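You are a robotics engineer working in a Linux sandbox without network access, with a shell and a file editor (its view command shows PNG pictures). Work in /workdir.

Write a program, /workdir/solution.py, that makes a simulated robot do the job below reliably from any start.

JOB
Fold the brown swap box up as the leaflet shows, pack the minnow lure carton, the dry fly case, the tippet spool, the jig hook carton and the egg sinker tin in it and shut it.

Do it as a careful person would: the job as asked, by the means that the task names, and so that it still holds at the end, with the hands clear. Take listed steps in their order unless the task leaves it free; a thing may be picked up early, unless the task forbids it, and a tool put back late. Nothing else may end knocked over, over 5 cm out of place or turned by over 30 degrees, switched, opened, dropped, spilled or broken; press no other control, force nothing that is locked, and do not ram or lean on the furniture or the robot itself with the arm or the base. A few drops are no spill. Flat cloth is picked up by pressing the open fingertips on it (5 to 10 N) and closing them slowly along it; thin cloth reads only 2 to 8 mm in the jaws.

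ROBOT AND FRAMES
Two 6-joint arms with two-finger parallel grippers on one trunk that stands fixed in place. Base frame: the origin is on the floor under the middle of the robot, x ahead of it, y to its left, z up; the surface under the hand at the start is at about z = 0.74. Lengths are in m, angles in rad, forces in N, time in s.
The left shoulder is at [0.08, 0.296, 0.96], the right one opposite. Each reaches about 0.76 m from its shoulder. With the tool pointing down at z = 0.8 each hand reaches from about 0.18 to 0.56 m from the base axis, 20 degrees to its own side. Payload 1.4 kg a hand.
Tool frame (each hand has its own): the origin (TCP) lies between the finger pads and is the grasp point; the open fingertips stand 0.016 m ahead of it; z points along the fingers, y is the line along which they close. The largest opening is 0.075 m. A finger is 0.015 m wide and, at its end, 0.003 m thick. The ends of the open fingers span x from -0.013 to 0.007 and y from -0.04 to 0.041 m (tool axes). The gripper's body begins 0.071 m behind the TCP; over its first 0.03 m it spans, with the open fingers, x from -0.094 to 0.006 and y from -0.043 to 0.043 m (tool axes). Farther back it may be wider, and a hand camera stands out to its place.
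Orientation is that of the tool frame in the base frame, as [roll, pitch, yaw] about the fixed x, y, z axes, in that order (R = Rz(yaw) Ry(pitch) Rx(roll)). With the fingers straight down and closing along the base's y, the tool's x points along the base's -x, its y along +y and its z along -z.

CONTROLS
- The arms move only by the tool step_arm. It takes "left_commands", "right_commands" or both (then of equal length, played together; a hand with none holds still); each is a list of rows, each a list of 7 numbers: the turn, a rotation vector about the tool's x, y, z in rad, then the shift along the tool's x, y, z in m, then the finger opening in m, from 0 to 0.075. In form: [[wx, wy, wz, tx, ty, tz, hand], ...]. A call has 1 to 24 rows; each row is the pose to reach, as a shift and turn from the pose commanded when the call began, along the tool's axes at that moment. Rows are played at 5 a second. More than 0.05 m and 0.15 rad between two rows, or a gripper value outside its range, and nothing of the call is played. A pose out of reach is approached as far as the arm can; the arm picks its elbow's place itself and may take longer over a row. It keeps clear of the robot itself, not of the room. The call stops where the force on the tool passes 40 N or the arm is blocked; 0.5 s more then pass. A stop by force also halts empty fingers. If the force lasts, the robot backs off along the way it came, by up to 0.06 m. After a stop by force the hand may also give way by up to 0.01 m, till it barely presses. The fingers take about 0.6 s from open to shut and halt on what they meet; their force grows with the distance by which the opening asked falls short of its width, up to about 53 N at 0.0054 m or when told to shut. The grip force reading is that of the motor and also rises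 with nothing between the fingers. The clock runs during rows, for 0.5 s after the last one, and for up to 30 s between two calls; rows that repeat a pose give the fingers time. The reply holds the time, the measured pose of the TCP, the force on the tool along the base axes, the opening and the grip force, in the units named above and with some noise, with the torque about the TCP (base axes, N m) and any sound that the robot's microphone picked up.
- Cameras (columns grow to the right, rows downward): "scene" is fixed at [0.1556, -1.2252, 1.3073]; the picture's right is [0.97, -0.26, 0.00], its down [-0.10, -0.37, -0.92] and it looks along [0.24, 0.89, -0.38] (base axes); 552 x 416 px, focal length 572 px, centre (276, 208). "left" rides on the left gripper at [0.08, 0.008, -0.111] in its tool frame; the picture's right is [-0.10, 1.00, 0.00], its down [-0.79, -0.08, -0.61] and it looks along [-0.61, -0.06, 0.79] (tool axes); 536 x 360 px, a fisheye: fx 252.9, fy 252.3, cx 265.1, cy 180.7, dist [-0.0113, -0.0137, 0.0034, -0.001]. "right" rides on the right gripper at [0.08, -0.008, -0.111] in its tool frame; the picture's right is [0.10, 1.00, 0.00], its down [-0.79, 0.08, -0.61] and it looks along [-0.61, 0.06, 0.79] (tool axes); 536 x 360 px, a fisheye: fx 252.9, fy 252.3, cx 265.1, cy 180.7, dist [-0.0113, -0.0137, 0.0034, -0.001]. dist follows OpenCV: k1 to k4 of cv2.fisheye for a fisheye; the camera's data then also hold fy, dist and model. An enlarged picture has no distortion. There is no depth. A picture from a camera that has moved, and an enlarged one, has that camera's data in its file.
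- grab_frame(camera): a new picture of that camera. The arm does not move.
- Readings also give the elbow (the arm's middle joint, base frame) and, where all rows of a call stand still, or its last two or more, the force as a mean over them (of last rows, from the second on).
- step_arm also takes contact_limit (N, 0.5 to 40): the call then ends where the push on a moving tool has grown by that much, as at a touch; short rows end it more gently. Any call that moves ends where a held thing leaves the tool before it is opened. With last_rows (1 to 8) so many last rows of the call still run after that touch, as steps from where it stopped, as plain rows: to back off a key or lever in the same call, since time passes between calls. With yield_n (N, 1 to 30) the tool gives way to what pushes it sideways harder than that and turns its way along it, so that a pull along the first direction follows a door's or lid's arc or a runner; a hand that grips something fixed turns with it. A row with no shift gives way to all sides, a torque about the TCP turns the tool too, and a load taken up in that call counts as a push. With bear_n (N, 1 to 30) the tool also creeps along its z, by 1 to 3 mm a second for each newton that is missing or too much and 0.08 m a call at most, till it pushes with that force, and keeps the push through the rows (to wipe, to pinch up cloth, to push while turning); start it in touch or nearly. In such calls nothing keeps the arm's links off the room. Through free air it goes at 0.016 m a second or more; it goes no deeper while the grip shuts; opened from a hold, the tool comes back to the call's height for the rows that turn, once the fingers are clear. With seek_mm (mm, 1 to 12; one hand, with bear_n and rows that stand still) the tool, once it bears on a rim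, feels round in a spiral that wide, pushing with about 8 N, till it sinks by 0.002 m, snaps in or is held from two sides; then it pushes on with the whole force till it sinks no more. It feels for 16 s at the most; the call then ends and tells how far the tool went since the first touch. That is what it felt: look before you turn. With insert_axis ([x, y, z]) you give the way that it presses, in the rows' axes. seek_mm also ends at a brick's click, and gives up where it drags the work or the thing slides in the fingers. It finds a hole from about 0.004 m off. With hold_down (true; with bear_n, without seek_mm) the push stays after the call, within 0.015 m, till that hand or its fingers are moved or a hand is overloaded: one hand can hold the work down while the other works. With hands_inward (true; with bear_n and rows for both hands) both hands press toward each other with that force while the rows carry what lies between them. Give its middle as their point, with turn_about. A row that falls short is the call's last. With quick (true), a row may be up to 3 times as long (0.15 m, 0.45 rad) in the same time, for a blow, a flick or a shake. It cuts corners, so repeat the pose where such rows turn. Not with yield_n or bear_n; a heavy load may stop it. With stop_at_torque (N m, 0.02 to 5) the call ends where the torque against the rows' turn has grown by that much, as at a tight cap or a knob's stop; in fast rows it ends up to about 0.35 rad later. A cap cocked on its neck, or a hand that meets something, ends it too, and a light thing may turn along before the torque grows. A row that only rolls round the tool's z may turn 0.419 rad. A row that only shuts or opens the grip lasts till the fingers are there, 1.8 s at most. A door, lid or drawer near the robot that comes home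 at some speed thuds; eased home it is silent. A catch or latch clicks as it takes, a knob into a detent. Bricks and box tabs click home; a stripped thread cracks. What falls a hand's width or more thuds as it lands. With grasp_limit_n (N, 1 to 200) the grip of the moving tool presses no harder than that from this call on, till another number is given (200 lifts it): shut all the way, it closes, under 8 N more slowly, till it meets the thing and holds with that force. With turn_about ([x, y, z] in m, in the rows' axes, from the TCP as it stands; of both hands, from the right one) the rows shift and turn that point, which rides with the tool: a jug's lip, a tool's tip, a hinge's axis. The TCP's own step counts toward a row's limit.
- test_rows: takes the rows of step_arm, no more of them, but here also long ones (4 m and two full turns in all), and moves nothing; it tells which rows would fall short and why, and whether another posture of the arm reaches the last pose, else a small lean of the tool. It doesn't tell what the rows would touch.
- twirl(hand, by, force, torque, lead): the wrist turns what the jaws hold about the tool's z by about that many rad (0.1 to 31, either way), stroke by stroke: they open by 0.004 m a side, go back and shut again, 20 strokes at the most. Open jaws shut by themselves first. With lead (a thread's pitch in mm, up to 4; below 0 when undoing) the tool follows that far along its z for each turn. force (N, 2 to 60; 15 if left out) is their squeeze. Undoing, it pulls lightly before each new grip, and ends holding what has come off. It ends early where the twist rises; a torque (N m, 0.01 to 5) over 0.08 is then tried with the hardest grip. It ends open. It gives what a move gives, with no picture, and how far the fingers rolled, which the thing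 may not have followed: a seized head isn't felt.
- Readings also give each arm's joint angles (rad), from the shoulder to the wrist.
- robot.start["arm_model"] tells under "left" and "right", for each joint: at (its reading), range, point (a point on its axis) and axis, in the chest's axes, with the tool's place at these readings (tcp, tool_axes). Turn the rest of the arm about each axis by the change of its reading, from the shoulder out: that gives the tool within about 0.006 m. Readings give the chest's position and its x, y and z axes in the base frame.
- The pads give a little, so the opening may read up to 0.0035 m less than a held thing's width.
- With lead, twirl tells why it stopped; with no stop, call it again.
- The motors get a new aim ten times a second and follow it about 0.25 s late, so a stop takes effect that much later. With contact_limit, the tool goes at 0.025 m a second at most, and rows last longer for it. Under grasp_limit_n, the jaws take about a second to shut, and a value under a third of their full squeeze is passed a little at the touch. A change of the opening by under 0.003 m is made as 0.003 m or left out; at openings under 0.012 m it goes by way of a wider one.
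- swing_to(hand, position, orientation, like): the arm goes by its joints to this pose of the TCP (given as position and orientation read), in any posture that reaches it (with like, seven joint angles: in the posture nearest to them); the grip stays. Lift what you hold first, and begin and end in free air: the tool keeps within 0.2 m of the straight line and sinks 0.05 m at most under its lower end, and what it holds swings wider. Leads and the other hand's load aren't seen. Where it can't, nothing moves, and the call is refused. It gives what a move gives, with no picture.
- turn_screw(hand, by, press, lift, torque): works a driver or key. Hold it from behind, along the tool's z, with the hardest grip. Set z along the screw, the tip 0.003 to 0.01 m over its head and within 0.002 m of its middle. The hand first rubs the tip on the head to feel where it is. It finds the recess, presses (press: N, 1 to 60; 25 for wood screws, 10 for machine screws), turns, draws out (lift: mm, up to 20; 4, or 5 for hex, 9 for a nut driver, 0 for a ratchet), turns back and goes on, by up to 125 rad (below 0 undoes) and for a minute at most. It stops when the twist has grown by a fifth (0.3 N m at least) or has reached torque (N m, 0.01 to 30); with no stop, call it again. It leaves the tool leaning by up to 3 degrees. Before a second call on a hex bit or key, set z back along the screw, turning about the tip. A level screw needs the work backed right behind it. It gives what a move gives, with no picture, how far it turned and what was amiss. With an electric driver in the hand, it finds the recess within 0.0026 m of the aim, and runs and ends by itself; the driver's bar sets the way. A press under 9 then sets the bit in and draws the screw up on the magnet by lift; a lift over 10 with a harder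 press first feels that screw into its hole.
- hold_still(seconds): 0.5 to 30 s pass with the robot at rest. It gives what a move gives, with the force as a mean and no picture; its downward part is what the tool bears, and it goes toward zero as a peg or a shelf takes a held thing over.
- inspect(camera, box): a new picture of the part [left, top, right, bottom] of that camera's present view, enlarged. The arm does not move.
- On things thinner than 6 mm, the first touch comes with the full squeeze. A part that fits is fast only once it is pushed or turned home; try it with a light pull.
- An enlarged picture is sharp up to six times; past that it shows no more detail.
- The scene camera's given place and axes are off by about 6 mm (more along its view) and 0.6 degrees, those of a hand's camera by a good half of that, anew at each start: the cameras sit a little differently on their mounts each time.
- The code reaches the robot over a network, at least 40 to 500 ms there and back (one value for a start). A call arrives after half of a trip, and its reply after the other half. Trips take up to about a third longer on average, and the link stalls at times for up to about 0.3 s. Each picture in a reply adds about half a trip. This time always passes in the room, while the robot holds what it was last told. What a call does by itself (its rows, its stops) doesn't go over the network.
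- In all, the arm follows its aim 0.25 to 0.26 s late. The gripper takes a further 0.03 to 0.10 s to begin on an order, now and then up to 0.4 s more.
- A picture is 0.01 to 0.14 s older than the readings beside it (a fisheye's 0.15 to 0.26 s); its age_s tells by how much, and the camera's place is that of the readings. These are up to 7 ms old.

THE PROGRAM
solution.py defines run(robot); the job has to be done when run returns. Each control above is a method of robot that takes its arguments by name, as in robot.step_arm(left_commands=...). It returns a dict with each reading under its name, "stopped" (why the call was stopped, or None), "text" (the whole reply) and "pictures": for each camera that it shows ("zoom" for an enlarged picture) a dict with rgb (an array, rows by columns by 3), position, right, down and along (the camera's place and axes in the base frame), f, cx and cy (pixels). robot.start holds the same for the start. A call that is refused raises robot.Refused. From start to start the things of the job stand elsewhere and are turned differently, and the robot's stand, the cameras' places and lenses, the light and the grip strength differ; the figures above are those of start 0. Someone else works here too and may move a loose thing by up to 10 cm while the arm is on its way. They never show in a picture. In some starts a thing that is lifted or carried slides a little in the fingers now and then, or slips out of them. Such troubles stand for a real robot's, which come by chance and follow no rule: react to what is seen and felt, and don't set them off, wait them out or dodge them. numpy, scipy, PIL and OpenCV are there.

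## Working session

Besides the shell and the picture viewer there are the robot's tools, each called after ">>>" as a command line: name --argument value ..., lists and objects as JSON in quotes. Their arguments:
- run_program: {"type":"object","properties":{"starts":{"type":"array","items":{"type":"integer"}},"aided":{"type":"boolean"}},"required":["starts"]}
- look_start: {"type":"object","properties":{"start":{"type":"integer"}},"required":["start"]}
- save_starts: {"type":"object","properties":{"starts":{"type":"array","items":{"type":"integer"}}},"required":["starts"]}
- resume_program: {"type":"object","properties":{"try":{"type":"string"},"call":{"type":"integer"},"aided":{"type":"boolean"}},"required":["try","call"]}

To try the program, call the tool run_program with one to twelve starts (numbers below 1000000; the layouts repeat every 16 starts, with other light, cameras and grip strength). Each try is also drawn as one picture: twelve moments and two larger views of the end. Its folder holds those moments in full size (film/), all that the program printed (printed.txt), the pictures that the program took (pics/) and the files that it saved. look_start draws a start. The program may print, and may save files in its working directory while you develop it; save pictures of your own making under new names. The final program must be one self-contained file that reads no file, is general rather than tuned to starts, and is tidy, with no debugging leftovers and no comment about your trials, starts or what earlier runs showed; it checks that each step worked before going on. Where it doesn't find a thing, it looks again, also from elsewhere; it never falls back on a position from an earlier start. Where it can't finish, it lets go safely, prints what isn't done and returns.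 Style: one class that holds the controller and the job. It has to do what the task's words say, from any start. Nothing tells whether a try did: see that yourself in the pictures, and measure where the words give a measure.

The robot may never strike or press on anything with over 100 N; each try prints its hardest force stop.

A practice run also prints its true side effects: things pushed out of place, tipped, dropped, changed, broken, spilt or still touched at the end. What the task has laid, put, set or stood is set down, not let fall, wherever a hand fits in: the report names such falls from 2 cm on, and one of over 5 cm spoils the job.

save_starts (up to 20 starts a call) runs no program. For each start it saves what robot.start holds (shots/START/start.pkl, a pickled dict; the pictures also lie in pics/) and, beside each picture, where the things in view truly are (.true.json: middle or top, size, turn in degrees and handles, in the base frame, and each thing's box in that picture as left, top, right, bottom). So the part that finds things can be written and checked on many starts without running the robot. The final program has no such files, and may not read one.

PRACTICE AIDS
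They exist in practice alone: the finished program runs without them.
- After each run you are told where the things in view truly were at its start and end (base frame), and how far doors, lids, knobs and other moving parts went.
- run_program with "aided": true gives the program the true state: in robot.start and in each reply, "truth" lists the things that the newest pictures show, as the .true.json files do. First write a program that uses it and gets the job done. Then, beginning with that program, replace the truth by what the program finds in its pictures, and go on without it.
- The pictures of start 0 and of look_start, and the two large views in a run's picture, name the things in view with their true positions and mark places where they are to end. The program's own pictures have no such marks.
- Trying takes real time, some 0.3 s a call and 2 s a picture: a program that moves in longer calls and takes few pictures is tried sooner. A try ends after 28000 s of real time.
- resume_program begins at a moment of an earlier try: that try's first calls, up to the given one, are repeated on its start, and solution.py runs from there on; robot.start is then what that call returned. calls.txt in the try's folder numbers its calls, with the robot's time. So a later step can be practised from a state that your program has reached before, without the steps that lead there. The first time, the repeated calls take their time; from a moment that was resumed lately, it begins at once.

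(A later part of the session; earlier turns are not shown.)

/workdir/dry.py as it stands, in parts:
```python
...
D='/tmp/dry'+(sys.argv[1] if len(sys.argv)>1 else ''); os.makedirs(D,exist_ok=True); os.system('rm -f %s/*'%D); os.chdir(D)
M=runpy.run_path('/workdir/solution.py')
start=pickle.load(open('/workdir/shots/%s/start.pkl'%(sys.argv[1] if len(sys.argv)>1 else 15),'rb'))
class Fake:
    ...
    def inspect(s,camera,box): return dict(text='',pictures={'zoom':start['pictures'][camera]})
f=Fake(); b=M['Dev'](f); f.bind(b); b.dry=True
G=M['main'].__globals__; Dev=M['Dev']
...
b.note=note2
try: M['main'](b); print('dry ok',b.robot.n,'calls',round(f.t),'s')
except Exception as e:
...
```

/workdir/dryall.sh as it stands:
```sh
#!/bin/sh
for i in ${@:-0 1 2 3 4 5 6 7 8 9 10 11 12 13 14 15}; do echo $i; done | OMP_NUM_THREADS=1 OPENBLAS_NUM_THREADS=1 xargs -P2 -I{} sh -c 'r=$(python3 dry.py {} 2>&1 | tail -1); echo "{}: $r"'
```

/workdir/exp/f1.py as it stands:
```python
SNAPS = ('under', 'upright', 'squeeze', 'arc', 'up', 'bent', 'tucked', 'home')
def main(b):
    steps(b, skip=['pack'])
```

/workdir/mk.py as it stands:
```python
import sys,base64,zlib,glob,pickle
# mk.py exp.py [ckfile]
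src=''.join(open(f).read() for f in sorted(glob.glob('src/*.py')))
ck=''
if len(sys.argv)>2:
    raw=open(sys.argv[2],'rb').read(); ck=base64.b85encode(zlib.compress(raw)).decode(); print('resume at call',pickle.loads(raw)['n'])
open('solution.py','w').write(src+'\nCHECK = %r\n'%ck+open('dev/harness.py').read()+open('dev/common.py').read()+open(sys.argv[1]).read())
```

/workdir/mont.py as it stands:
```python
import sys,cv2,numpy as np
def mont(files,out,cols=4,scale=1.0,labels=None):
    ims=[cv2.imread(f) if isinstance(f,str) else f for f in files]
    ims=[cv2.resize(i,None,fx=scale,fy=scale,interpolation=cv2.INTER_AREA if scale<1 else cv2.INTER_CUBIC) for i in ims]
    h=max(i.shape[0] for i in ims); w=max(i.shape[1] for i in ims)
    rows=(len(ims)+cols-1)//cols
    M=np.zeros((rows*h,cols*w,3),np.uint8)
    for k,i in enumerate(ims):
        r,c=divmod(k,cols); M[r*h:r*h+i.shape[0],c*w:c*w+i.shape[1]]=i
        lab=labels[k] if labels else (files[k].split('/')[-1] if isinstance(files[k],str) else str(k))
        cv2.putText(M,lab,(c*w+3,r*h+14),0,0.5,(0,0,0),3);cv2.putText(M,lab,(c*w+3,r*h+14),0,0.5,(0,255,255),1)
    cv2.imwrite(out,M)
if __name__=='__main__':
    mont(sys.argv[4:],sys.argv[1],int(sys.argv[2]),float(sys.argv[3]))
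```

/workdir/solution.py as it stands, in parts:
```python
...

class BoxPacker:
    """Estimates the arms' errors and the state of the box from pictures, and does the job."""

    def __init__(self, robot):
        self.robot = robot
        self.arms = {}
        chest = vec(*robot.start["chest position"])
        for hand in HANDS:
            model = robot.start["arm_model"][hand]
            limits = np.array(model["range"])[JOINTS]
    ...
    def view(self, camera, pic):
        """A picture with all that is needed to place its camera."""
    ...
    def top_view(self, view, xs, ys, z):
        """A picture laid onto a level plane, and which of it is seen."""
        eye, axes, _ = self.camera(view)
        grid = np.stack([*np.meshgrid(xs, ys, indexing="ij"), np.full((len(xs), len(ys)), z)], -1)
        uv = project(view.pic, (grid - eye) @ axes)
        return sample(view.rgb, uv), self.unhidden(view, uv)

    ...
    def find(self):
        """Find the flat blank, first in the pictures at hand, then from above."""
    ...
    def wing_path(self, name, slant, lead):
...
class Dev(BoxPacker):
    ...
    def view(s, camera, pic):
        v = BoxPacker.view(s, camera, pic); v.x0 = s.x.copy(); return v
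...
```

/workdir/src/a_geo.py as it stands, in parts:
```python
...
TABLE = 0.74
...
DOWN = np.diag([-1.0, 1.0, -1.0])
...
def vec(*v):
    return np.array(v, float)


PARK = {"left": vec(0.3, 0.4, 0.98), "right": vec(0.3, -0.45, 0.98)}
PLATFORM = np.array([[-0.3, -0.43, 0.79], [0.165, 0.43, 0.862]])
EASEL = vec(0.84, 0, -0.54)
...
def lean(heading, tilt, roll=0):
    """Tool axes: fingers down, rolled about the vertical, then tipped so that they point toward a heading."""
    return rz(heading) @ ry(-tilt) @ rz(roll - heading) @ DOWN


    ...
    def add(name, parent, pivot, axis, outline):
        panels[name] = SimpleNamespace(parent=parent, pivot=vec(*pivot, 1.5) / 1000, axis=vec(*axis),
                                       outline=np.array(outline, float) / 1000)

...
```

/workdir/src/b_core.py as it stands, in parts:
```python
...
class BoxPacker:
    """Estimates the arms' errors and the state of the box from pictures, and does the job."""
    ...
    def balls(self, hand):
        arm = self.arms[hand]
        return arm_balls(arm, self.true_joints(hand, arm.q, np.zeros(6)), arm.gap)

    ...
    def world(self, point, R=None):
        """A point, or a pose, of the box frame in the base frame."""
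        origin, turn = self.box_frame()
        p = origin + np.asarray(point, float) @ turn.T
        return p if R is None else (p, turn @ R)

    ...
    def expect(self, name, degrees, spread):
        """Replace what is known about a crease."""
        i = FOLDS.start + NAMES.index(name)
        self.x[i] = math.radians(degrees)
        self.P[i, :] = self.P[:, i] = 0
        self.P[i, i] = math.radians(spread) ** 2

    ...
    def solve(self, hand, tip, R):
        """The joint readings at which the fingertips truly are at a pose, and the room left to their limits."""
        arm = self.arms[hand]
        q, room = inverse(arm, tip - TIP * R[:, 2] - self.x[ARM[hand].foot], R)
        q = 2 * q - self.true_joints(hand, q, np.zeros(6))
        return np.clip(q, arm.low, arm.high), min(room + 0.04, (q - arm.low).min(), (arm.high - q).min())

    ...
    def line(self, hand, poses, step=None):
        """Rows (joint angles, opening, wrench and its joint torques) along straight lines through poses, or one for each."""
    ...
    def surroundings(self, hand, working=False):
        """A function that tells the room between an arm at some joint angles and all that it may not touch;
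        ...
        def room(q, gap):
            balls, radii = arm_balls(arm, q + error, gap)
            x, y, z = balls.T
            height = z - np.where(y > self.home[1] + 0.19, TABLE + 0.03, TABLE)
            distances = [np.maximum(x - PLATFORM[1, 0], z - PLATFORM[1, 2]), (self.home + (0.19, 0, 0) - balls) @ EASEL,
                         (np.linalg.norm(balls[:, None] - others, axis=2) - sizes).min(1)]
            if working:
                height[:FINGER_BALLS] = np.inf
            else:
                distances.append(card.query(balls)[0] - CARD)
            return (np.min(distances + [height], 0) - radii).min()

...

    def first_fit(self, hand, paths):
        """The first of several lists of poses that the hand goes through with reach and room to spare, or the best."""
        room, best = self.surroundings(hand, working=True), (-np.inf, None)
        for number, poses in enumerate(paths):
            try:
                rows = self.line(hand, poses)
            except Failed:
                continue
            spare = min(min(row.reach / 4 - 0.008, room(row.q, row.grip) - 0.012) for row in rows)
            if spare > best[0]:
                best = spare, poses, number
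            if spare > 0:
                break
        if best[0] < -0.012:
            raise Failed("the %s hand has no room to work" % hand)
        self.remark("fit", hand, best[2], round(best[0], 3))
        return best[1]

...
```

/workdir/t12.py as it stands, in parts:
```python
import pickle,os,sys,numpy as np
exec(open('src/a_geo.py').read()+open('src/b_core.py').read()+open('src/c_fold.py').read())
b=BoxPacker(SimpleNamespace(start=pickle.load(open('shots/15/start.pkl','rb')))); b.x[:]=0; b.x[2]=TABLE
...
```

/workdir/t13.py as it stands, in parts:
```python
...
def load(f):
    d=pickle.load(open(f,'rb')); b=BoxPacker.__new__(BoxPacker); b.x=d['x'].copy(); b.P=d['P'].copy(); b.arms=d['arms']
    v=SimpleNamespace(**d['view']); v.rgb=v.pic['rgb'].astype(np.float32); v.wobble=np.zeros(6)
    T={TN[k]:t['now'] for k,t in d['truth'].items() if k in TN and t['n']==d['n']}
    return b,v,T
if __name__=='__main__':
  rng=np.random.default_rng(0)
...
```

```bash
cd /workdir && cat >> dry.py <<'E'
E
python3 - <<'E'
s=open('dry.py').read()
s=s.replace("try: M['main'](b)","""ff=b.first_fit
def ff2(hand,paths):
    paths=list(paths); room=b.surroundings(hand,True); out=[]
    import inspect
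    for P in paths:
        try: rows=b.line(hand,P)
        except Exception as e: out.append('X'); continue
        re=[r.reach for r in rows]; ro=[room(r.q,r.grip) for r in rows]; i=int(np.argmin(re)); r=rows[i]; a=b.arms[hand]
        lim=np.minimum(r.q+r.give-a.low,a.high-r.q-r.give); j=int(lim.argmin()) if lim.min()<r.reach+.01 else 'L'
        k=int(np.argmin(ro)); balls,radii=G['arm_balls'](a,rows[k].q,rows[k].grip); o,sz=b.balls(G['OTHER'][hand])
        d=dict(plat=np.maximum(balls[:,0]-.165,balls[:,2]-.862)-radii,easel=(b.home+(.19,0,0)-balls)@G['EASEL']-radii,arm=(np.linalg.norm(balls[:,None]-o,axis=2)-sz).min(1)-radii)
        w=min(d,key=lambda k:d[k].min()); w=w+str(int(d[w].argmin())) if d[w].min()<ro[k]+.006 else 'tab'
        out.append('r%.2f(j%s@%d) %.0f(%s@%d)'%(re[i],j,i,ro[k]*1e3,w,k))
    if len(sys.argv)>2: G['log']('   FF',hand,[f.function for f in inspect.stack()[1:4]],'\\n       '+' | '.join(out))
    return ff(hand,paths)
b.first_fit=ff2
try: M['main'](b)""")
open('dry.py','w').write(s)
E
python3 dry.py 15 v; awk '!s[$0]++' /tmp/dry15/log.txt | cut -c1-330 | head -90
```

```text
dry ok 268 calls 599 s
===== find
  fit 0 right [202. 202.]
  fit 0 scene [219. 221.]
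home [ 0.396 -0.087  0.74 ]
===== fold_sides
   FF right ['approach', 'pinch', 'lift_side'] 
       r-0.01(j5@2) 49(plat11@3) | r0.70(j2@4) 49(plat6@3) | X | r0.72(jL@13) 49(plat6@3)
  remark fit right 1 0.037
       r-0.01(j5@2) 50(plat11@3) | r0.70(j2@4) 49(plat6@3) | X | r0.72(jL@13) 49(plat6@3)
       r-0.01(j5@2) 50(plat11@3) | r0.62(jL@13) 50(plat6@3) | X | r0.60(jL@13) 50(plat6@3)
  remark fit right 1 0.038
       r0.21(jL@13) 26(easel0@3) | r0.38(j3@2) 26(easel7@3) | r0.15(jL@13) 26(easel0@3) | r0.30(jL@2) 26(easel7@3)
       r0.20(jL@13) 26(easel0@3) | r0.38(j3@2) 26(easel7@3) | r0.15(jL@13) 26(easel0@3) | r0.30(jL@2) 27(easel7@3)
   FF left ['approach', 'press', 'hold'] 
       r1.11(j1@4) 5(tab@2) | r0.96(j2@4) -9(tab@2) | r0.82(j2@4) -23(tab@2)
  remark fit left 0 -0.007
   FF right ['approach', 'overfold', 'fold_sides'] 
       X | r0.20(jL@0) 25(easel7@2) | r0.50(jL@0) 23(easel7@2) | r0.88(j3@0) 22(easel7@2) | r0.81(j4@3) 20(tab@3) | r0.98(j2@19) 21(easel7@2) | r0.66(j2@19) 6(tab@3)
  remark fit right 1 0.013
       X | r0.20(jL@0) 25(easel7@2) | r0.50(jL@0) 23(easel7@2) | r0.88(j3@0) 22(easel7@2) | r0.81(j4@3) 18(tab@3) | r0.98(j2@19) 21(easel7@2) | r0.66(j2@19) 5(tab@3)
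       r0.09(j2@2) -5(plat16@2) | r0.24(j2@2) 13(plat16@2) | r0.15(j2@2) -2(tab@2) | r0.30(j2@2) 10(tab@2) | r0.08(j2@2) 0(tab@2) | r0.24(j2@2) -28(tab@2) | r0.23(j2@2) -26(tab@2)
  remark fit right 1 0.001
       r0.09(j2@2) -5(plat16@2) | r0.24(j2@2) 14(plat16@2) | r0.15(j2@2) -1(tab@2) | r0.30(j2@2) 10(tab@2) | r0.08(j2@2) 1(tab@2) | r0.24(j2@2) -27(tab@2) | r0.23(j2@2) -25(tab@2)
  remark fit right 1 0.002
===== fold_ears
   FF right ['approach', 'fold_ear', 'fold_ears'] 
       r0.16(j2@2) 22(plat16@2) | r0.22(j2@2) 28(plat22@2) | r0.23(j2@2) 24(tab@2) | r0.16(j2@2) -1(tab@2) | r0.07(j2@2) -15(tab@2) | X | X
       r0.12(j3@0) 41(easel20@2) | r0.42(j3@0) 43(easel7@2) | r0.73(j3@0) 40(easel7@2) | r0.89(j3@0) 38(easel7@2) | r0.91(j4@8) 36(easel7@2) | r0.84(j2@10) 33(easel7@2) | r0.80(j2@16) 16(tab@2)
       r0.12(j3@0) 40(easel20@2) | r0.42(j3@0) 42(easel7@2) | r0.73(j3@0) 39(easel7@2) | r0.89(j3@0) 37(easel7@2) | r0.91(j4@8) 35(easel7@2) | r0.84(j2@10) 31(easel7@2) | r0.80(j2@16) 14(tab@2)
   FF right ['approach', 'press', 'hold'] 
       r0.82(j2@4) 35(tab@2) | r0.68(j2@4) 21(tab@2) | r0.53(j2@4) 7(tab@2)
   FF left ['approach', 'fold_ear', 'fold_ears'] 
       X | r0.04(jL@0) 35(tab@14) | r0.60(jL@0) 22(tab@2) | r0.76(jL@0) 21(tab@2) | r1.05(jL@0) 8(tab@2) | r1.08(j2@9) 2(tab@2) | r1.00(j2@9) -15(tab@2)
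  remark fit left 1 0.003
   FF left ['approach', 'square_side', 'fold_ears'] 
       X | X | r0.09(jL@5) 53(tab@1) | r0.61(jL@0) 46(arm14@3) | r0.92(jL@0) 20(tab@1) | r0.77(jL@0) 47(arm14@3) | r1.20(j1@1) 37(tab@1)
  remark fit left 2 0.015
       r0.55(j2@5) 21(plat37@1) | r0.58(j2@5) 27(plat20@0) | r0.54(j2@5) 21(plat28@0) | r0.49(j2@4) -3(plat28@0) | r0.40(j2@4) -17(plat28@0) | r0.36(j2@4) -45(plat28@1) | r0.29(j2@4) -32(plat28@0)
===== fold_front
   FF right ['approach', 'grip', 'grip_side'] 
       r0.54(j2@3) 61(tab@2) | r0.64(j2@3) 78(plat16@2) | r0.77(j2@3) 78(plat16@2) | r0.46(j2@3) 34(tab@2)
   FF left ['approach', 'raise_front', 'fold_front'] 
       r0.81(j4@0) 26(tab@2) | r0.86(j4@0) 26(tab@2) | r0.69(j2@1) 24(tab@2) | r0.51(j2@1) 20(tab@2)
   FF left ['approach', 'roll_front', 'fold_front'] 
       r0.43(jL@23) 36(arm28@23) | r0.69(jL@23) 33(arm28@23) | r0.73(j2@0) 33(arm20@23) | r0.55(j2@0) 26(arm20@23)
   FF left ['approach', 'press', 'fold_front'] 
       r0.46(j3@0) 7(arm14@2) | r0.93(j3@0) 6(arm14@2) | r0.84(j2@4) 17(arm14@2)
  remark fit left 2 0.005
===== fold_back
   FF left ['approach', 'grip', 'grip_front'] 
       r0.59(j3@0) 77(plat28@0) | r0.82(j3@0) 60(plat28@0) | r1.04(j3@0) 46(plat28@0) | r0.94(j4@0) 31(tab@2)
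   FF right ['approach', 'raise_back', 'fold_back'] 
       X | X | r-0.01(j3@0) 19(tab@2) | r0.30(j3@0) 18(tab@2) | r0.43(j4@3) 18(tab@2) | r0.45(j2@12) 18(tab@2) | r0.37(j2@12) 18(tab@2)
  remark fit right 3 0.006
       X | X | r-0.01(j3@0) 18(tab@2) | r0.30(j3@0) 18(tab@2) | r0.43(j4@3) 18(tab@2) | r0.45(j2@12) 17(tab@2) | r0.37(j2@12) 17(tab@2)
===== fold_wings
   FF right ['approach', 'twist', 'fold_wings'] 
       r0.08(j3@0) 84(plat16@11) | r0.31(j5@11) 83(plat16@11) | r0.15(j5@11) 66(plat28@6) | r0.05(j3@0) 84(plat16@11) | r0.30(j3@0) 83(plat16@11) | r0.15(j5@11) 67(plat28@5) | r0.07(j3@0) 84(plat16@11) | r0.30(j3@0) 83(plat16@11) | r0.15(j5@11) 68(plat28@5)
       r0.08(j3@0) 84(plat16@11) | r0.31(j5@11) 83(plat16@11) | r0.15(j5@11) 66(plat28@6) | r0.05(j3@0) 84(plat16@11) | r0.30(j3@0) 83(plat16@11) | r0.15(j5@11) 67(plat28@5) | r0.07(j3@0) 84(plat16@11) | r0.30(j3@0) 83(plat16@11) | r0.15(j5@11) 68(plat28@4)
       r0.30(j2@1) -1(plat1@1) | r0.24(j2@1) 0(plat1@1) | r0.20(j2@1) 2(tab@1) | r0.35(j3@15) 3(plat1@1) | r0.35(j2@1) 4(plat1@1) | r0.27(j2@1) 5(tab@1) | r0.35(j3@15) 7(plat1@1) | r0.43(j2@1) 8(plat1@1) | r0.32(j2@1) 8(tab@1)
  remark fit right 8 -0.004
       r0.30(j2@1) -1(plat1@1) | r0.24(j2@1) 1(plat1@1) | r0.20(j2@1) 2(plat1@1) | r0.35(j3@15) 3(plat1@1) | r0.35(j2@1) 5(plat1@1) | r0.27(j2@1) 5(plat1@1) | r0.35(j3@15) 8(plat1@1) | r0.43(j2@1) 9(plat1@1) | r0.32(j2@1) 9(plat1@1)
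  remark fit right 8 -0.003
       r0.24(jL@12) 14(arm36@12) | r0.26(j4@12) 35(plat28@12) | r0.28(jL@12) -5(arm36@12) | r0.40(j4@12) 33(arm36@12) | r0.41(j4@12) 35(plat28@12) | r0.39(j3@16) 11(arm36@12) | r0.56(j4@12) 46(plat28@12) | r0.57(j2@11) 35(plat28@12) | r0.43(j3@16) 44(arm36@12)
       r0.24(jL@12) 14(arm36@12) | r0.26(j4@12) 35(plat28@12) | r0.28(jL@12) -5(arm36@12) | r0.40(j4@12) 33(arm36@12) | r0.41(j4@12) 35(plat28@12) | r0.39(j3@16) 12(arm36@12) | r0.56(j4@12) 46(plat28@12) | r0.57(j2@11) 35(plat28@12) | r0.43(j3@16) 44(arm36@12)
===== pack
===== shut
   FF left ['approach', 'bring_lid_over', 'shut'] 
       r0.61(j4@0) 41(tab@1)
   FF left ['tuck_flap', 'shut', 'steps'] 
       r0.71(j3@0) 76(arm8@1) | r1.09(j3@0) 77(arm8@1) | r1.04(j2@0) 74(plat28@0)
   FF left ['approach', 'press', 'shut'] 
       r0.13(j3@0) 113(plat28@0) | r0.56(j3@0) 82(plat28@0) | r0.91(j3@0) 60(plat28@0)
```

```bash
cd /workdir && python3 - <<'E'
s=open('dry.py').read()
s=s.replace("""    if len(sys.argv)>2: G['log']('   FF',hand,[f.function for f in inspect.stack()[1:4]],'\\n       '+' | '.join(out))
    return ff(hand,paths)""","""    fn=[f.function for f in inspect.stack()[1:4]]; b.remark=lambda *a:got.append(a); got=[]
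    try: r=ff(hand,paths)
    except G['Failed']:
        r=[P for P,o in zip(paths,out) if o!='X']; got=[(0,0,-1,-1)]
        if not r: G['log']('!!',hand,fn,'all out of reach'); raise
        r=r[0]
    key=(hand,fn[1],np.round(r[2].p if len(r)>2 else r[0].p,1).tobytes())
    if key not in seen and (len(sys.argv)>2 or got[0][3]<0): G['log']('!!' if got[0][2]<0 else '  ',hand,fn[1],b.x[:2].round(2),'->',got[0][2:],' | '.join(out))
    seen.add(key); return r
seen=set()""")
open('dry.py','w').write(s)
E
sh dryall.sh 2 7 8 12 14 1; for i in 2 7 8 14 1; do echo "--- $i"; grep -v '=====\|  fit' /tmp/dry$i/log.txt | cut -c1-300; done
```

```text
7: FAIL the left hand does not reach [ 0.379 -0.079  0.75 ] [('steps', 1695), ('fold_front', 1380), ('lock', 44), ('lock_front', 1362), ('move', 538), ('line', 461)]
2: dry ok 271 calls 602 s
8: FAIL the left hand does not reach [ 0.404 -0.068  0.75 ] [('steps', 1695), ('fold_front', 1380), ('lock', 44), ('lock_front', 1362), ('move', 538), ('line', 461)]
12: FAIL the left hand does not reach [ 0.408 -0.08   0.75 ] [('steps', 1695), ('fold_front', 1380), ('lock', 44), ('lock_front', 1362), ('move', 538), ('line', 461)]
14: FAIL the left hand has no room to work [('steps', 1695), ('fold_ears', 1283), ('fold_ear', 1264), ('approach', 677), ('ff2', 66), ('first_fit', 630)]
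1: FAIL the left hand does not reach [ 0.462 -0.125  0.756] [('steps', 1695), ('fold_wings', 1491), ('turn_tray', 1405), ('shift', 1120), ('move', 538), ('line', 461)]
--- 2
home [ 0.351 -0.089  0.74 ]
   right pinch [ 0.38 -0.09] -> (3, np.float64(-0.011)) r0.15(jL@13) 1(easel0@3) | r0.43(j3@0) 1(easel8@3) | r0.09(jL@13) 1(easel0@3) | r0.38(j3@0) 1(easel8@3)
   left press [ 0.38 -0.09] -> (0, np.float64(-0.007)) r1.06(j2@4) 5(tab@2) | r0.91(j2@4) -9(tab@2) | r0.78(j2@4) -23(tab@2)
!! right overfold [ 0.38 -0.09] -> (-1, -1) X | r0.34(j3@0) -0(easel20@2) | r0.58(j3@0) -2(easel7@2) | r0.92(j3@0) -3(easel7@2) | r0.80(j4@3) -3(easel7@2) | r0.89(j2@19) -4(easel7@2) | r0.57(j2@19) -2(easel7@2)
!! right overfold [ 0.38 -0.09] -> (-1, -1) r0.02(j2@2) -20(plat16@2) | r0.16(j2@2) -1(plat22@1) | r0.08(j2@2) -17(plat28@0) | r0.22(j2@2) -6(plat28@0) | r0.00(j2@2) -15(plat28@0) | r0.16(j2@2) -43(plat28@1) | r0.15(j2@2) -41(plat28@1)
   right twist [ 0.39 -0.1 ] -> (2, np.float64(-0.011)) r0.30(j3@0) -1(plat1@1) | r0.23(j2@1) 1(plat1@1) | r0.18(j2@1) 1(plat1@1) | r0.31(j3@15) -2(plat0@1) | r0.33(j2@1) -2(plat0@1) | r0.24(j2@1) -2(plat0@1) | r0.31(j3@15) 0(plat0@1) | r0.40(j2@1) 0(plat0@1) | r0.29(j2@1) 0(plat0@1)
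--- 7
home [ 0.349 -0.247  0.74 ]
   right pinch [ 0.38 -0.25] -> (0, np.float64(-0.011)) r0.55(j5@4) 1(easel1@3) | r0.53(j5@4) 1(easel7@3) | r0.49(j5@4) 1(easel1@3) | r0.58(j3@0) 1(easel7@3)
   left press [ 0.38 -0.25] -> (0, np.float64(-0.007)) r0.59(jL@0) 5(tab@2) | r0.79(j1@4) -8(tab@2) | r0.84(j1@4) -23(tab@2)
!! right overfold [ 0.38 -0.25] -> (-1, -1) X | r0.15(j3@0) -0(easel20@2) | r0.40(j3@0) -2(easel7@2) | r0.59(jL@19) -3(easel7@2) | r0.49(jL@19) -3(easel7@2) | r0.89(j2@19) -4(easel7@2) | r0.64(j2@19) -2(easel7@2)
!! right overfold [ 0.38 -0.25] -> (-1, -1) X | r0.04(j5@1) -3(plat16@1) | r0.12(j2@2) -19(plat28@0) | r0.27(j2@2) -8(plat28@0) | r0.04(j5@1) -17(plat28@0) | r0.17(j2@2) -45(plat28@1) | r0.30(j2@2) -43(plat28@1)
   right fold_ear [ 0.38 -0.25] -> (2, np.float64(-0.009)) X | X | r-0.01(j5@5) 6(plat28@2) | r0.17(j5@4) -19(plat28@2) | r0.17(j5@4) -33(plat28@2) | r0.25(j2@2) -60(plat28@2) | r0.12(j5@4) -47(plat28@2)
   left fold_ear [ 0.38 -0.25] -> (4, np.float64(-0.005)) X | X | X | X | r0.01(jL@0) 8(easel0@2) | r0.20(jL@0) 2(tab@2) | r0.45(jL@0) -15(tab@2)
   left fold_ear [ 0.38 -0.25] -> (1, np.float64(-0.001)) r0.86(jL@14) 5(plat37@2) | r1.05(jL@14) 11(plat20@1) | r1.08(j2@5) 6(plat28@0) | r1.06(j2@5) -19(plat28@1) | r0.98(j2@4) -33(plat28@1) | r0.97(j2@4) -60(plat28@1) | r0.86(j2@5) -47(plat28@1)
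--- 8
home [ 0.494 -0.236  0.74 ]
   left press [ 0.4  -0.24] -> (0, np.float64(-0.008)) r0.48(jL@0) 4(tab@2) | r0.76(j1@4) -9(tab@2) | r0.81(j1@4) -23(tab@2)
   left fold_ear [ 0.4  -0.24] -> (5, np.float64(-0.011)) X | X | X | X | X | r0.01(jL@0) 1(tab@2) | r0.27(jL@0) -16(tab@2)
--- 14
home [ 0.46  -0.298  0.741]
!! left press [ 0.4 -0.3] -> (-1, -1) X | r0.20(jL@0) -8(tab@2) | r0.55(jL@0) -22(tab@2)
   right fold_ear [ 0.4 -0.3] -> (3, np.float64(-0.009)) X | X | X | r0.03(j5@4) 3(plat28@2) | r0.04(j5@4) -12(plat28@2) | r0.21(j5@1) -39(plat28@2) | r0.01(j5@4) -26(plat28@2)
!! left ['approach', 'fold_ear', 'fold_ears'] all out of reach
--- 1
home [ 0.494 -0.234  0.739]
   left press [ 0.4  -0.23] -> (0, np.float64(-0.008)) r0.51(jL@0) 4(tab@2) | r0.77(j1@4) -10(tab@2) | r0.82(j1@4) -24(tab@2)
   left fold_ear [ 0.4  -0.23] -> (5, np.float64(-0.011)) X | X | X | X | X | r0.04(jL@0) 1(tab@2) | r0.29(jL@0) -16(tab@2)
```

```bash
cd /workdir && python3 - <<'E'
import json,glob,numpy as np
for s in range(16):
    T={}
    for f in glob.glob('shots/%d/**/*.true.json'%s,recursive=True):
        d=json.load(open(f)); d=d if isinstance(d,list) else d.get('things',d)
        for t in d: T[t['name']]=t
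    if s==0: print(list(T)); print(T.get('leaflet') or [t for k,t in T.items() if 'leaf' in k])
    b=np.array(T['brown swap box']['centre'])
    out=[]
    for k,t in T.items():
        if 'swap box' in k: continue
        c=np.array(t.get('centre',t.get('top',[0,0,0])))
        out.append('%s(%.0f,%.0f;%.0f)'%(k.split()[0][:4],*((c-b)[:2]*1e3),t.get('yaw',0)))
    print(s,b.round(3),T['brown swap box']['yaw'],' '.join(sorted(out)))
E
```

```text
['brown swap box', 'minnow lure carton', 'brown swap box inside', 'dry fly case', 'tippet spool', 'jig hook carton', 'egg sinker tin', 'brown swap box right side', 'brown swap box right front ear', 'swap goods board', 'brown swap box front wall', 'brown swap box right back ear', 'brown swap box wall top', 'brown swap box inner wall', 'brown swap box back wall', 'brown swap box right lid wing']
[]
0 [ 0.45  -0.14   0.741] -180.0 dry(25,348;-90) egg(-50,243;77) jig(24,256;-90) minn(110,307;-90) swap(5,308;-90) tipp(-110,332;95)
1 [ 0.5   -0.24   0.741] -180.0 dry(20,360;-90) egg(-91,317;-174) jig(20,268;-90) minn(105,320;-90) tipp(-127,420;121)
2 [ 0.35  -0.09   0.741] -180.0 dry(32,357;-86) egg(112,215;-76) jig(38,265;-86) minn(119,322;-86) swap(14,315;-86) tipp(-52,382;106)
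3 [ 0.45  -0.19   0.741] -180.0 dry(28,352;-93) egg(-93,227;130) jig(23,261;-93) minn(111,309;-93) swap(6,313;-93) tipp(-128,373;52)
4 [ 0.4   -0.14   0.741] -180.0 dry(18,356;-94) egg(-156,224;-80) jig(11,264;-94) minn(100,310;-94) swap(-5,317;-94) tipp(-50,368;-174)
5 [ 0.5   -0.14   0.741] -180.0 dry(32,350;-89) egg(-67,234;47) jig(34,258;-89) minn(118,312;-89) tipp(-97,389;-157)
6 [ 0.45  -0.14   0.741] -180.0 dry(24,353;-91) egg(102,406;179) jig(23,261;-91) minn(109,313;-91) swap(4,314;-91) tipp(-133,391;-160)
7 [ 0.35  -0.24   0.741] -180.0 dry(22,358;-95) egg(-56,230;167) jig(15,267;-95) minn(104,311;-95) swap(-1,320;-95) tipp(-142,391;-29)
8 [ 0.5   -0.24   0.741] -180.0 dry(19,358;-87) egg(-41,229;98) jig(24,267;-87) minn(106,323;-87) tipp(-62,402;106)
9 [ 0.35  -0.24   0.741] -180.0 dry(33,354;-98) egg(-134,243;136) jig(21,263;-98) minn(112,302;-98) swap(8,317;-98) tipp(-123,409;90)
10 [ 0.35  -0.19   0.741] -180.0 dry(20,360;-90) egg(-84,332;81) jig(20,268;-90) minn(105,320;-90) swap(0,320;-90) tipp(102,231;84)
11 [ 0.4   -0.19   0.741] -180.0 dry(20,360;-90) egg(-49,262;-84) jig(20,268;-90) minn(105,320;-90) swap(0,320;-90) tipp(106,220;-71)
12 [ 0.5   -0.24   0.741] -180.0 dry(20,360;-90) egg(-65,331;-160) jig(20,268;-90) minn(105,320;-90) swap(0,320;-90) tipp(-82,414;-19)
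13 [ 0.45  -0.14   0.741] -180.0 dry(29,357;-90) egg(-136,324;-112) jig(30,265;-90) minn(114,318;-90) swap(9,317;-90) tipp(-108,414;-146)
14 [ 0.45  -0.29   0.741] -180.0 dry(38,350;-100) egg(-137,342;3) jig(23,259;-100) minn(116,297;-100) tipp(-49,267;109)
15 [ 0.4   -0.09   0.741] -180.0 dry(20,360;-90) egg(-61,360;23) jig(20,268;-90) minn(105,320;-90) swap(0,320;-90) tipp(90,226;102)
```

```bash
cd /workdir && ls shots/7/* | head; python3 mont.py v/a.png 2 1.3 shots/7/pics/000_scene.png shots/14/pics/000_scene.png shots/2/pics/000_scene.png shots/8/pics/000_scene.png
```

```text
shots/7/start.pkl

shots/7/pics:
000_left.json
000_left.png
000_left.true.json
000_right.json
000_right.png
000_right.true.json
000_scene.json
```

View /workdir/v/a.png

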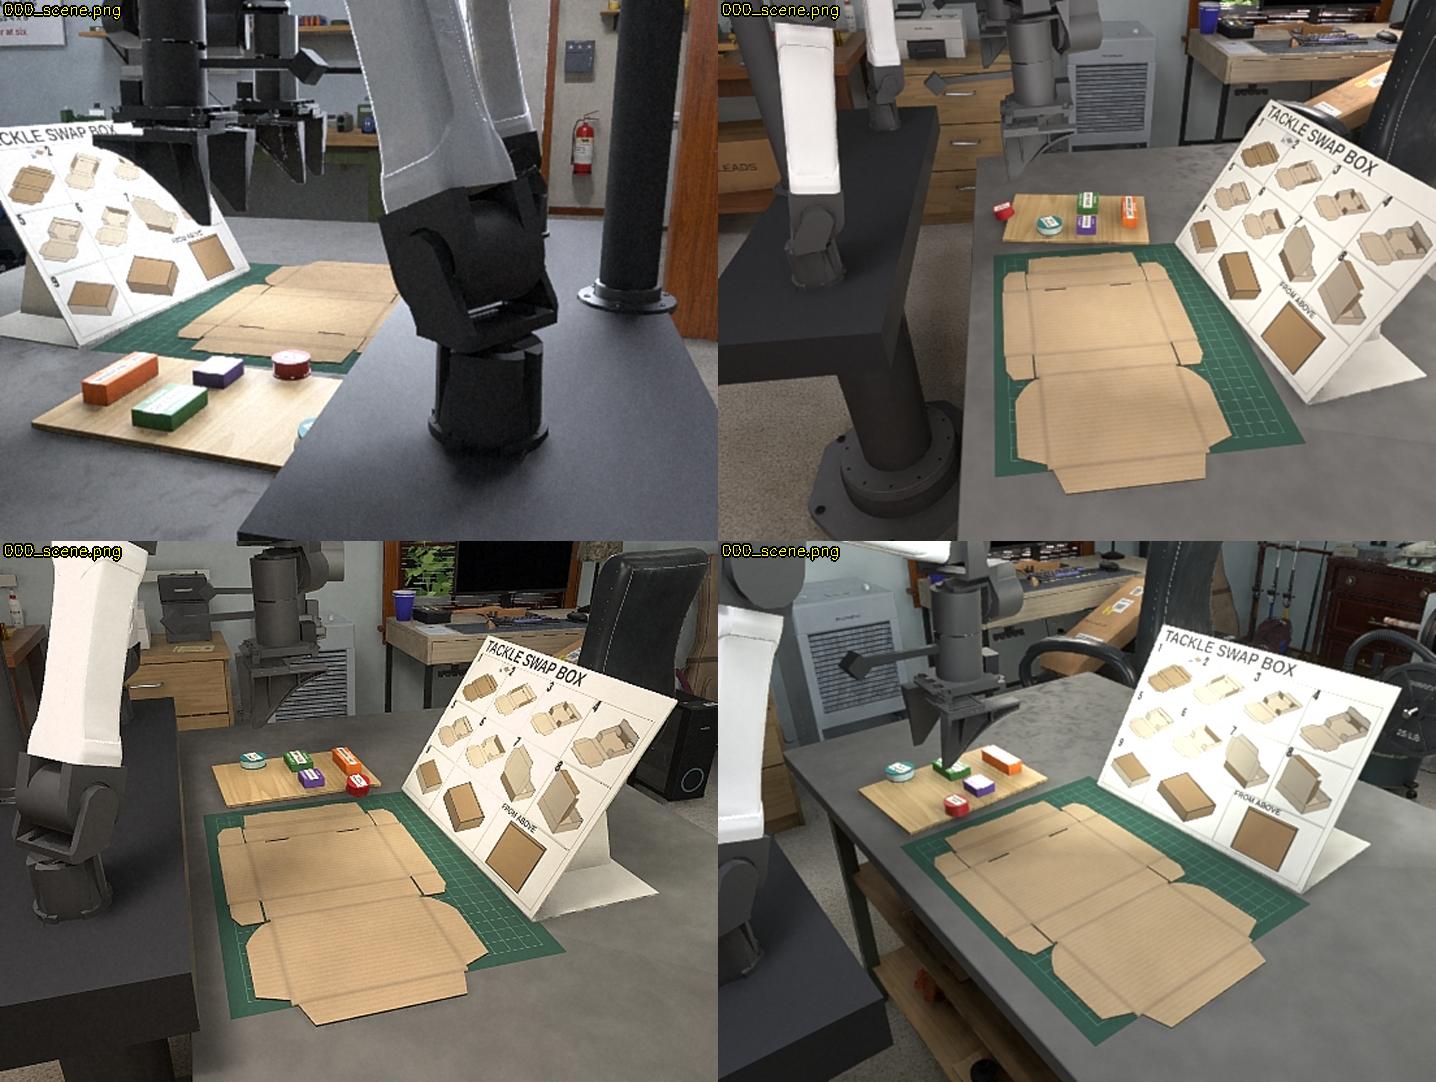

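```bash
cd /workdir && cat > t14.py <<'E'
import runpy,pickle,numpy as np,cv2,os
os.chdir('/tmp'); M=runpy.run_path('/workdir/solution.py')
class F: pass
L={0:(.45,-.14),1:(.5,-.24),2:(.35,-.09),7:(.35,-.24),9:(.35,-.24),10:(.35,-.19),14:(.45,-.29),11:(.4,-.19)}
ims=[]
for s in (2,7,9,10,11,14):
    f=F(); f.start=pickle.load(open('/workdir/shots/%d/start.pkl'%s,'rb')); b=M['BoxPacker'](f); b.find()
    x0,y0=b.home[:2]; v=b.view('scene',f.start['pictures']['scene'])
    top,_=b.top_view(v,x0+np.arange(.3,-.26,-.001),y0+np.arange(.45,-.35,-.001),.74); top=top.astype(np.uint8)[:,:,::-1].copy()
    for d in (.19,.21,.23,-.2): cv2.line(top,(0,int((.3-d)*1000)),(800,int((.3-d)*1000)),(0,0,255),1)
    cv2.putText(top,str(s),(5,20),0,.7,(0,255,255),2); ims.append(top)
cv2.imwrite('/workdir/v/a.png',cv2.resize(np.vstack([np.hstack(ims[i:i+2]) for i in (0,2,4)]),None,fx=.75,fy=.75,interpolation=cv2.INTER_AREA))
E
python3 t14.py
```

```text
(no output)
```

View /workdir/v/a.png

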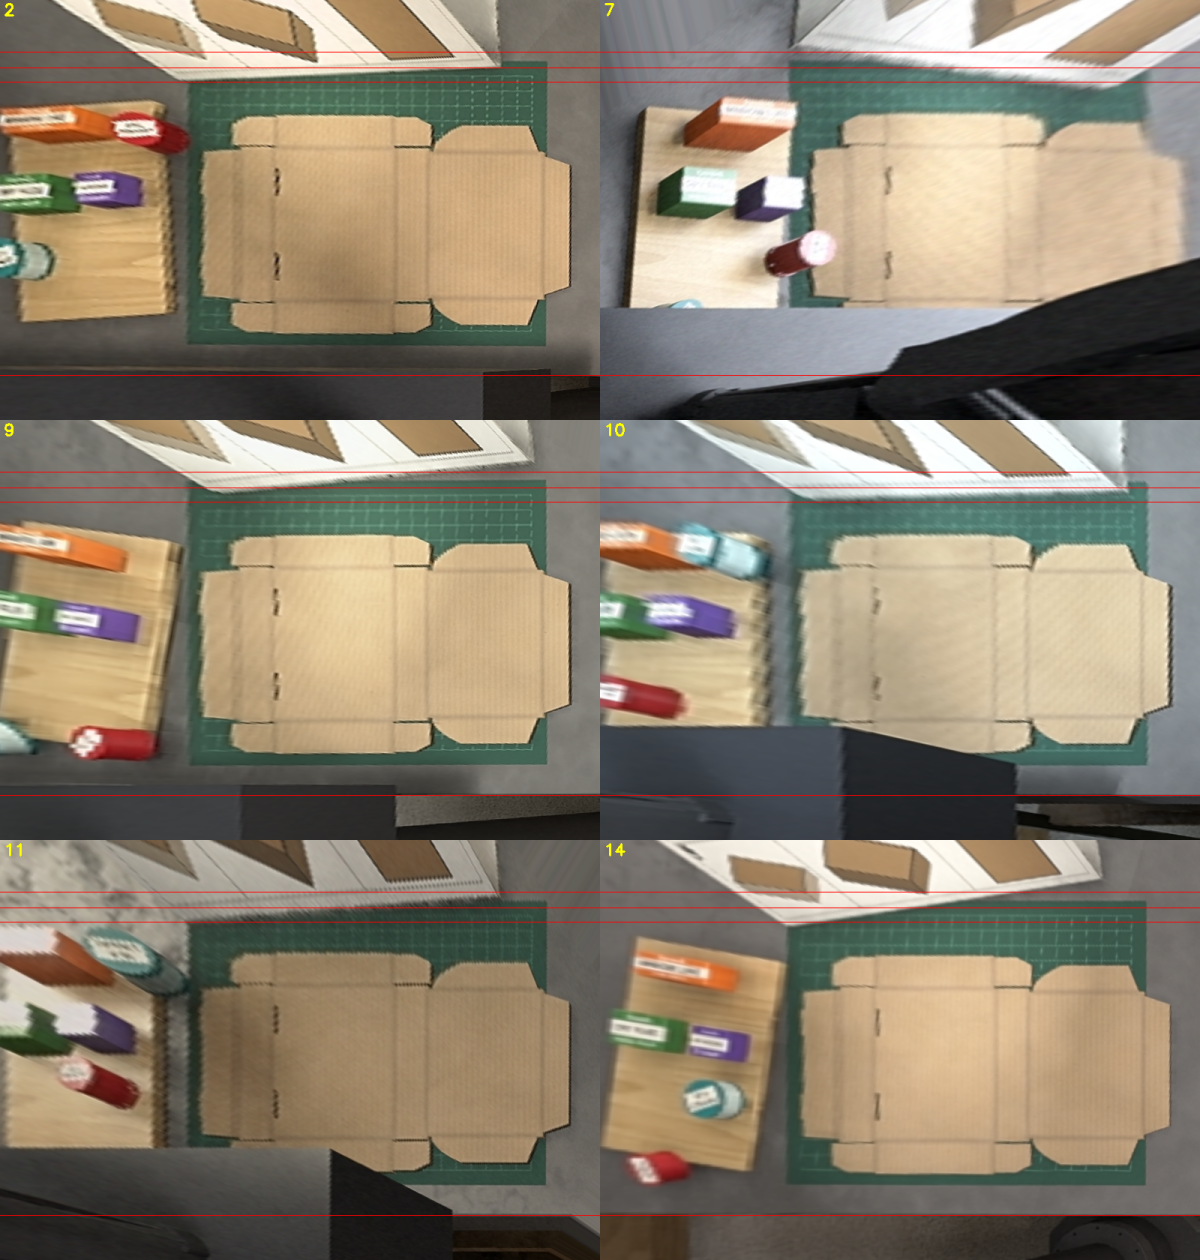

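```bash
cd /workdir && python3 - <<'E'
s=open('src/b_core.py').read()
s=s.replace("""            x, y, z = balls.T
            height = z - np.where(y > self.home[1] + 0.19, TABLE + 0.03, TABLE)
            distances = [np.maximum(x - PLATFORM[1, 0], z - PLATFORM[1, 2]), (self.home + (0.19, 0, 0) - balls) @ EASEL,
""","""            height = balls[:, 2] - np.interp(balls[:, 1] - self.home[1], (0.18, 0.22), (TABLE, TABLE + 0.03))
            distances = [np.linalg.norm(balls - np.clip(balls, *PLATFORM), axis=1), (self.home + (0.197, 0, 0) - balls) @ EASEL,
""")
s=s.replace("""    def first_fit(self, hand, paths):
        \"\"\"The first of several lists of poses that the hand goes through with reach and room to spare, or the best.\"\"\"
        room, best = self.surroundings(hand, working=True), (-np.inf, None)
        for number, poses in enumerate(paths):
            try:
                rows = self.line(hand, poses)
            except Failed:
                continue
            spare = min(min(row.reach / 4 - 0.008, room(row.q, row.grip) - 0.012) for row in rows)
""","""    def first_fit(self, hand, paths):
        \"\"\"The first of several lists of poses that the hand goes through with reach and room to spare, or the best.\"\"\"
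        room, best = self.surroundings(hand, working=True), (-np.inf, None)
        for number, poses in enumerate(paths):
            try:
                rows = self.line(hand, poses)
            except Failed:
                continue
            spare = min(min(row.reach / 4 - 0.012, room(row.q, row.grip) - 0.009) for row in rows)
""")
open('src/b_core.py','w').write(s)
s=open('src/a_geo.py').read()
s=s.replace("PLATFORM = np.array([[-0.3, -0.43, 0.79], [0.165, 0.43, 0.862]])","PLATFORM = np.array([[-0.3, -0.425, 0.79], [0.165, 0.425, 0.862]])")
open('src/a_geo.py','w').write(s)
s=open('dry.py').read()
s=s.replace("plat=np.maximum(balls[:,0]-.165,balls[:,2]-.862)-radii,easel=(b.home+(.19,0,0)","plat=np.linalg.norm(balls-np.clip(balls,*G['PLATFORM']),axis=1)-radii,easel=(b.home+(.197,0,0)")
open('dry.py','w').write(s)
E
python3 mk.py exp/f1.py
cat > t15.py <<'E'
import runpy,pickle,numpy as np,os,sys
os.chdir('/tmp'); M=runpy.run_path('/workdir/solution.py'); globals().update({k:v for k,v in M.items() if k[0]!='_'})
class F: pass
f=F(); f.start=pickle.load(open('/workdir/shots/15/start.pkl','rb')); b=BoxPacker(f)
def put(h,p,R,gap=0):
    a=b.arms[h]; q,r=b.solve(h,p,R); a.q=q.copy(); a.q_aim=q.copy(); a.q_sent=q.copy(); a.gap=a.grip=gap; return r
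def spare(h,P):
    room=b.surroundings(h,True)
    try: rows=b.line(h,P)
    except Failed: return -99,-99
    return min(r.reach for r in rows)*250,min(room(r.q,r.grip) for r in rows)*1e3
if __name__=='__main__':
  for x0,y0 in ((.35,-.09),(.35,-.24),(.4,-.19),(.45,-.29),(.5,-.24),(.5,-.14)):
    b.home=vec(x0,y0,.74); x,y=np.clip(.42,x0-.09,x0+.045),min(y0+.05,-.1)
    for back,lid in ((45,13),(38,10)):
      b.expect('back',back,1); b.expect('lid',lid,1); out=[]
      for yaw in (-50,-42,-35,-28,-20,-10):
        b.x[[0,1,5]]=x,y,np.radians(yaw); put('right',PARK['right'],DOWN)
        r=put('left',*b.world((0,.078,.016),lean(0,30)),.008); rl=b.surroundings('left',True)(b.arms['left'].q,.008)*1e3
        o='%d L%.0f/%.0f'%(yaw,r*250,rl)
        for w in 'FN':
            c=[(min(s[0]-4,s[1]),sl,*s) for sl in (20,10,0) for s in [spare('right',b.wing_path('wing'+w,sl,0))]]; c=max(c); o+=' %s%d:%.0f/%.0f'%(w,*c[1:])
        out.append(o)
      print(x0,y0,back,' | '.join(out))
E
python3 t15.py
```

```text
0.35 -0.09 45 -50 L287/63 F10:99/100 N0:73/-1 | -42 L297/63 F10:78/111 N0:47/2 | -35 L304/63 F10:37/124 N0:37/5 | -28 L310/63 F20:-99/-99 N10:25/11 | -20 L315/63 F20:-99/-99 N20:-99/-99 | -10 L298/63 F20:-99/-99 N20:-99/-99
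0.35 -0.09 38 -50 L287/63 F20:44/64 N10:39/-13 | -42 L297/63 F10:56/78 N10:12/-13 | -35 L304/63 F10:4/95 N20:1/-15 | -28 L310/63 F20:-99/-99 N20:-99/-99 | -20 L315/63 F20:-99/-99 N20:-99/-99 | -10 L298/63 F20:-99/-99 N20:-99/-99
0.35 -0.24 45 -50 L129/38 F10:29/100 N0:8/-1 | -42 L166/43 F20:-99/-99 N20:-99/-99 | -35 L192/49 F20:-99/-99 N20:-99/-99 | -28 L212/57 F20:-99/-99 N20:-99/-99 | -20 L225/63 F20:-99/-99 N20:-99/-99 | -10 L228/63 F20:-99/-99 N20:-99/-99
0.35 -0.24 38 -50 L129/38 F20:-2/64 N20:24/-15 | -42 L166/43 F20:-99/-99 N20:-99/-99 | -35 L192/49 F20:-99/-99 N20:-99/-99 | -28 L212/57 F20:-99/-99 N20:-99/-99 | -20 L225/63 F20:-99/-99 N20:-99/-99 | -10 L228/63 F20:-99/-99 N20:-99/-99
0.4 -0.19 45 -50 L191/38 F10:83/117 N0:51/10 | -42 L231/43 F10:40/129 N0:38/15 | -35 L260/49 F10:-4/143 N10:25/14 | -28 L271/57 F20:-99/-99 N20:9/11 | -20 L277/63 F20:-99/-99 N20:-99/-99 | -10 L274/63 F20:-99/-99 N20:-99/-99
0.4 -0.19 38 -50 L191/38 F10:61/69 N0:-1/-12 | -42 L231/43 F10:8/95 N20:0/-15 | -35 L260/49 F20:-99/-99 N20:-99/-99 | -28 L271/57 F20:-99/-99 N20:-99/-99 | -20 L277/63 F20:-99/-99 N20:-99/-99 | -10 L274/63 F20:-99/-99 N20:-99/-99
0.45 -0.29 45 -50 L-77/32 F20:-99/-99 N20:-99/-99 | -42 L-37/36 F20:-99/-99 N20:-99/-99 | -35 L-9/47 F20:-99/-99 N20:-99/-99 | -28 L12/57 F20:-99/-99 N20:-99/-99 | -20 L26/63 F20:-99/-99 N20:-99/-99 | -10 L28/63 F20:-99/-99 N20:-99/-99
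0.45 -0.29 38 -50 L-77/32 F20:-99/-99 N20:-99/-99 | -42 L-37/36 F20:-99/-99 N20:-99/-99 | -35 L-9/47 F20:-99/-99 N20:-99/-99 | -28 L12/57 F20:-99/-99 N20:-99/-99 | -20 L26/63 F20:-99/-99 N20:-99/-99 | -10 L28/63 F20:-99/-99 N20:-99/-99
0.5 -0.24 45 -50 L66/38 F10:37/117 N0:36/10 | -42 L106/43 F20:-99/-99 N10:8/13 | -35 L135/49 F20:-99/-99 N20:-99/-99 | -28 L156/57 F20:-99/-99 N20:-99/-99 | -20 L173/63 F20:-99/-99 N20:-99/-99 | -10 L179/63 F20:-99/-99 N20:-99/-99
0.5 -0.24 38 -50 L66/38 F10:-1/75 N20:12/-15 | -42 L106/43 F20:-99/-99 N20:-99/-99 | -35 L135/49 F20:-99/-99 N20:-99/-99 | -28 L156/57 F20:-99/-99 N20:-99/-99 | -20 L173/63 F20:-99/-99 N20:-99/-99 | -10 L179/63 F20:-99/-99 N20:-99/-99
0.5 -0.14 45 -50 L270/45 F10:105/117 N0:73/10 | -42 L281/50 F10:78/129 N0:49/15 | -35 L289/56 F10:36/143 N0:41/20 | -28 L295/63 F20:-99/-99 N10:25/18 | -20 L301/63 F20:-99/-99 N20:-99/-99 | -10 L302/63 F20:-99/-99 N20:-99/-99
0.5 -0.14 38 -50 L270/45 F20:58/81 N0:16/-12 | -42 L281/50 F10:58/95 N10:2/-10 | -35 L289/56 F10:9/114 N20:-99/-99 | -28 L295/63 F20:-99/-99 N20:-99/-99 | -20 L301/63 F20:-99/-99 N20:-99/-99 | -10 L302/63 F20:-99/-99 N20:-99/-99
```

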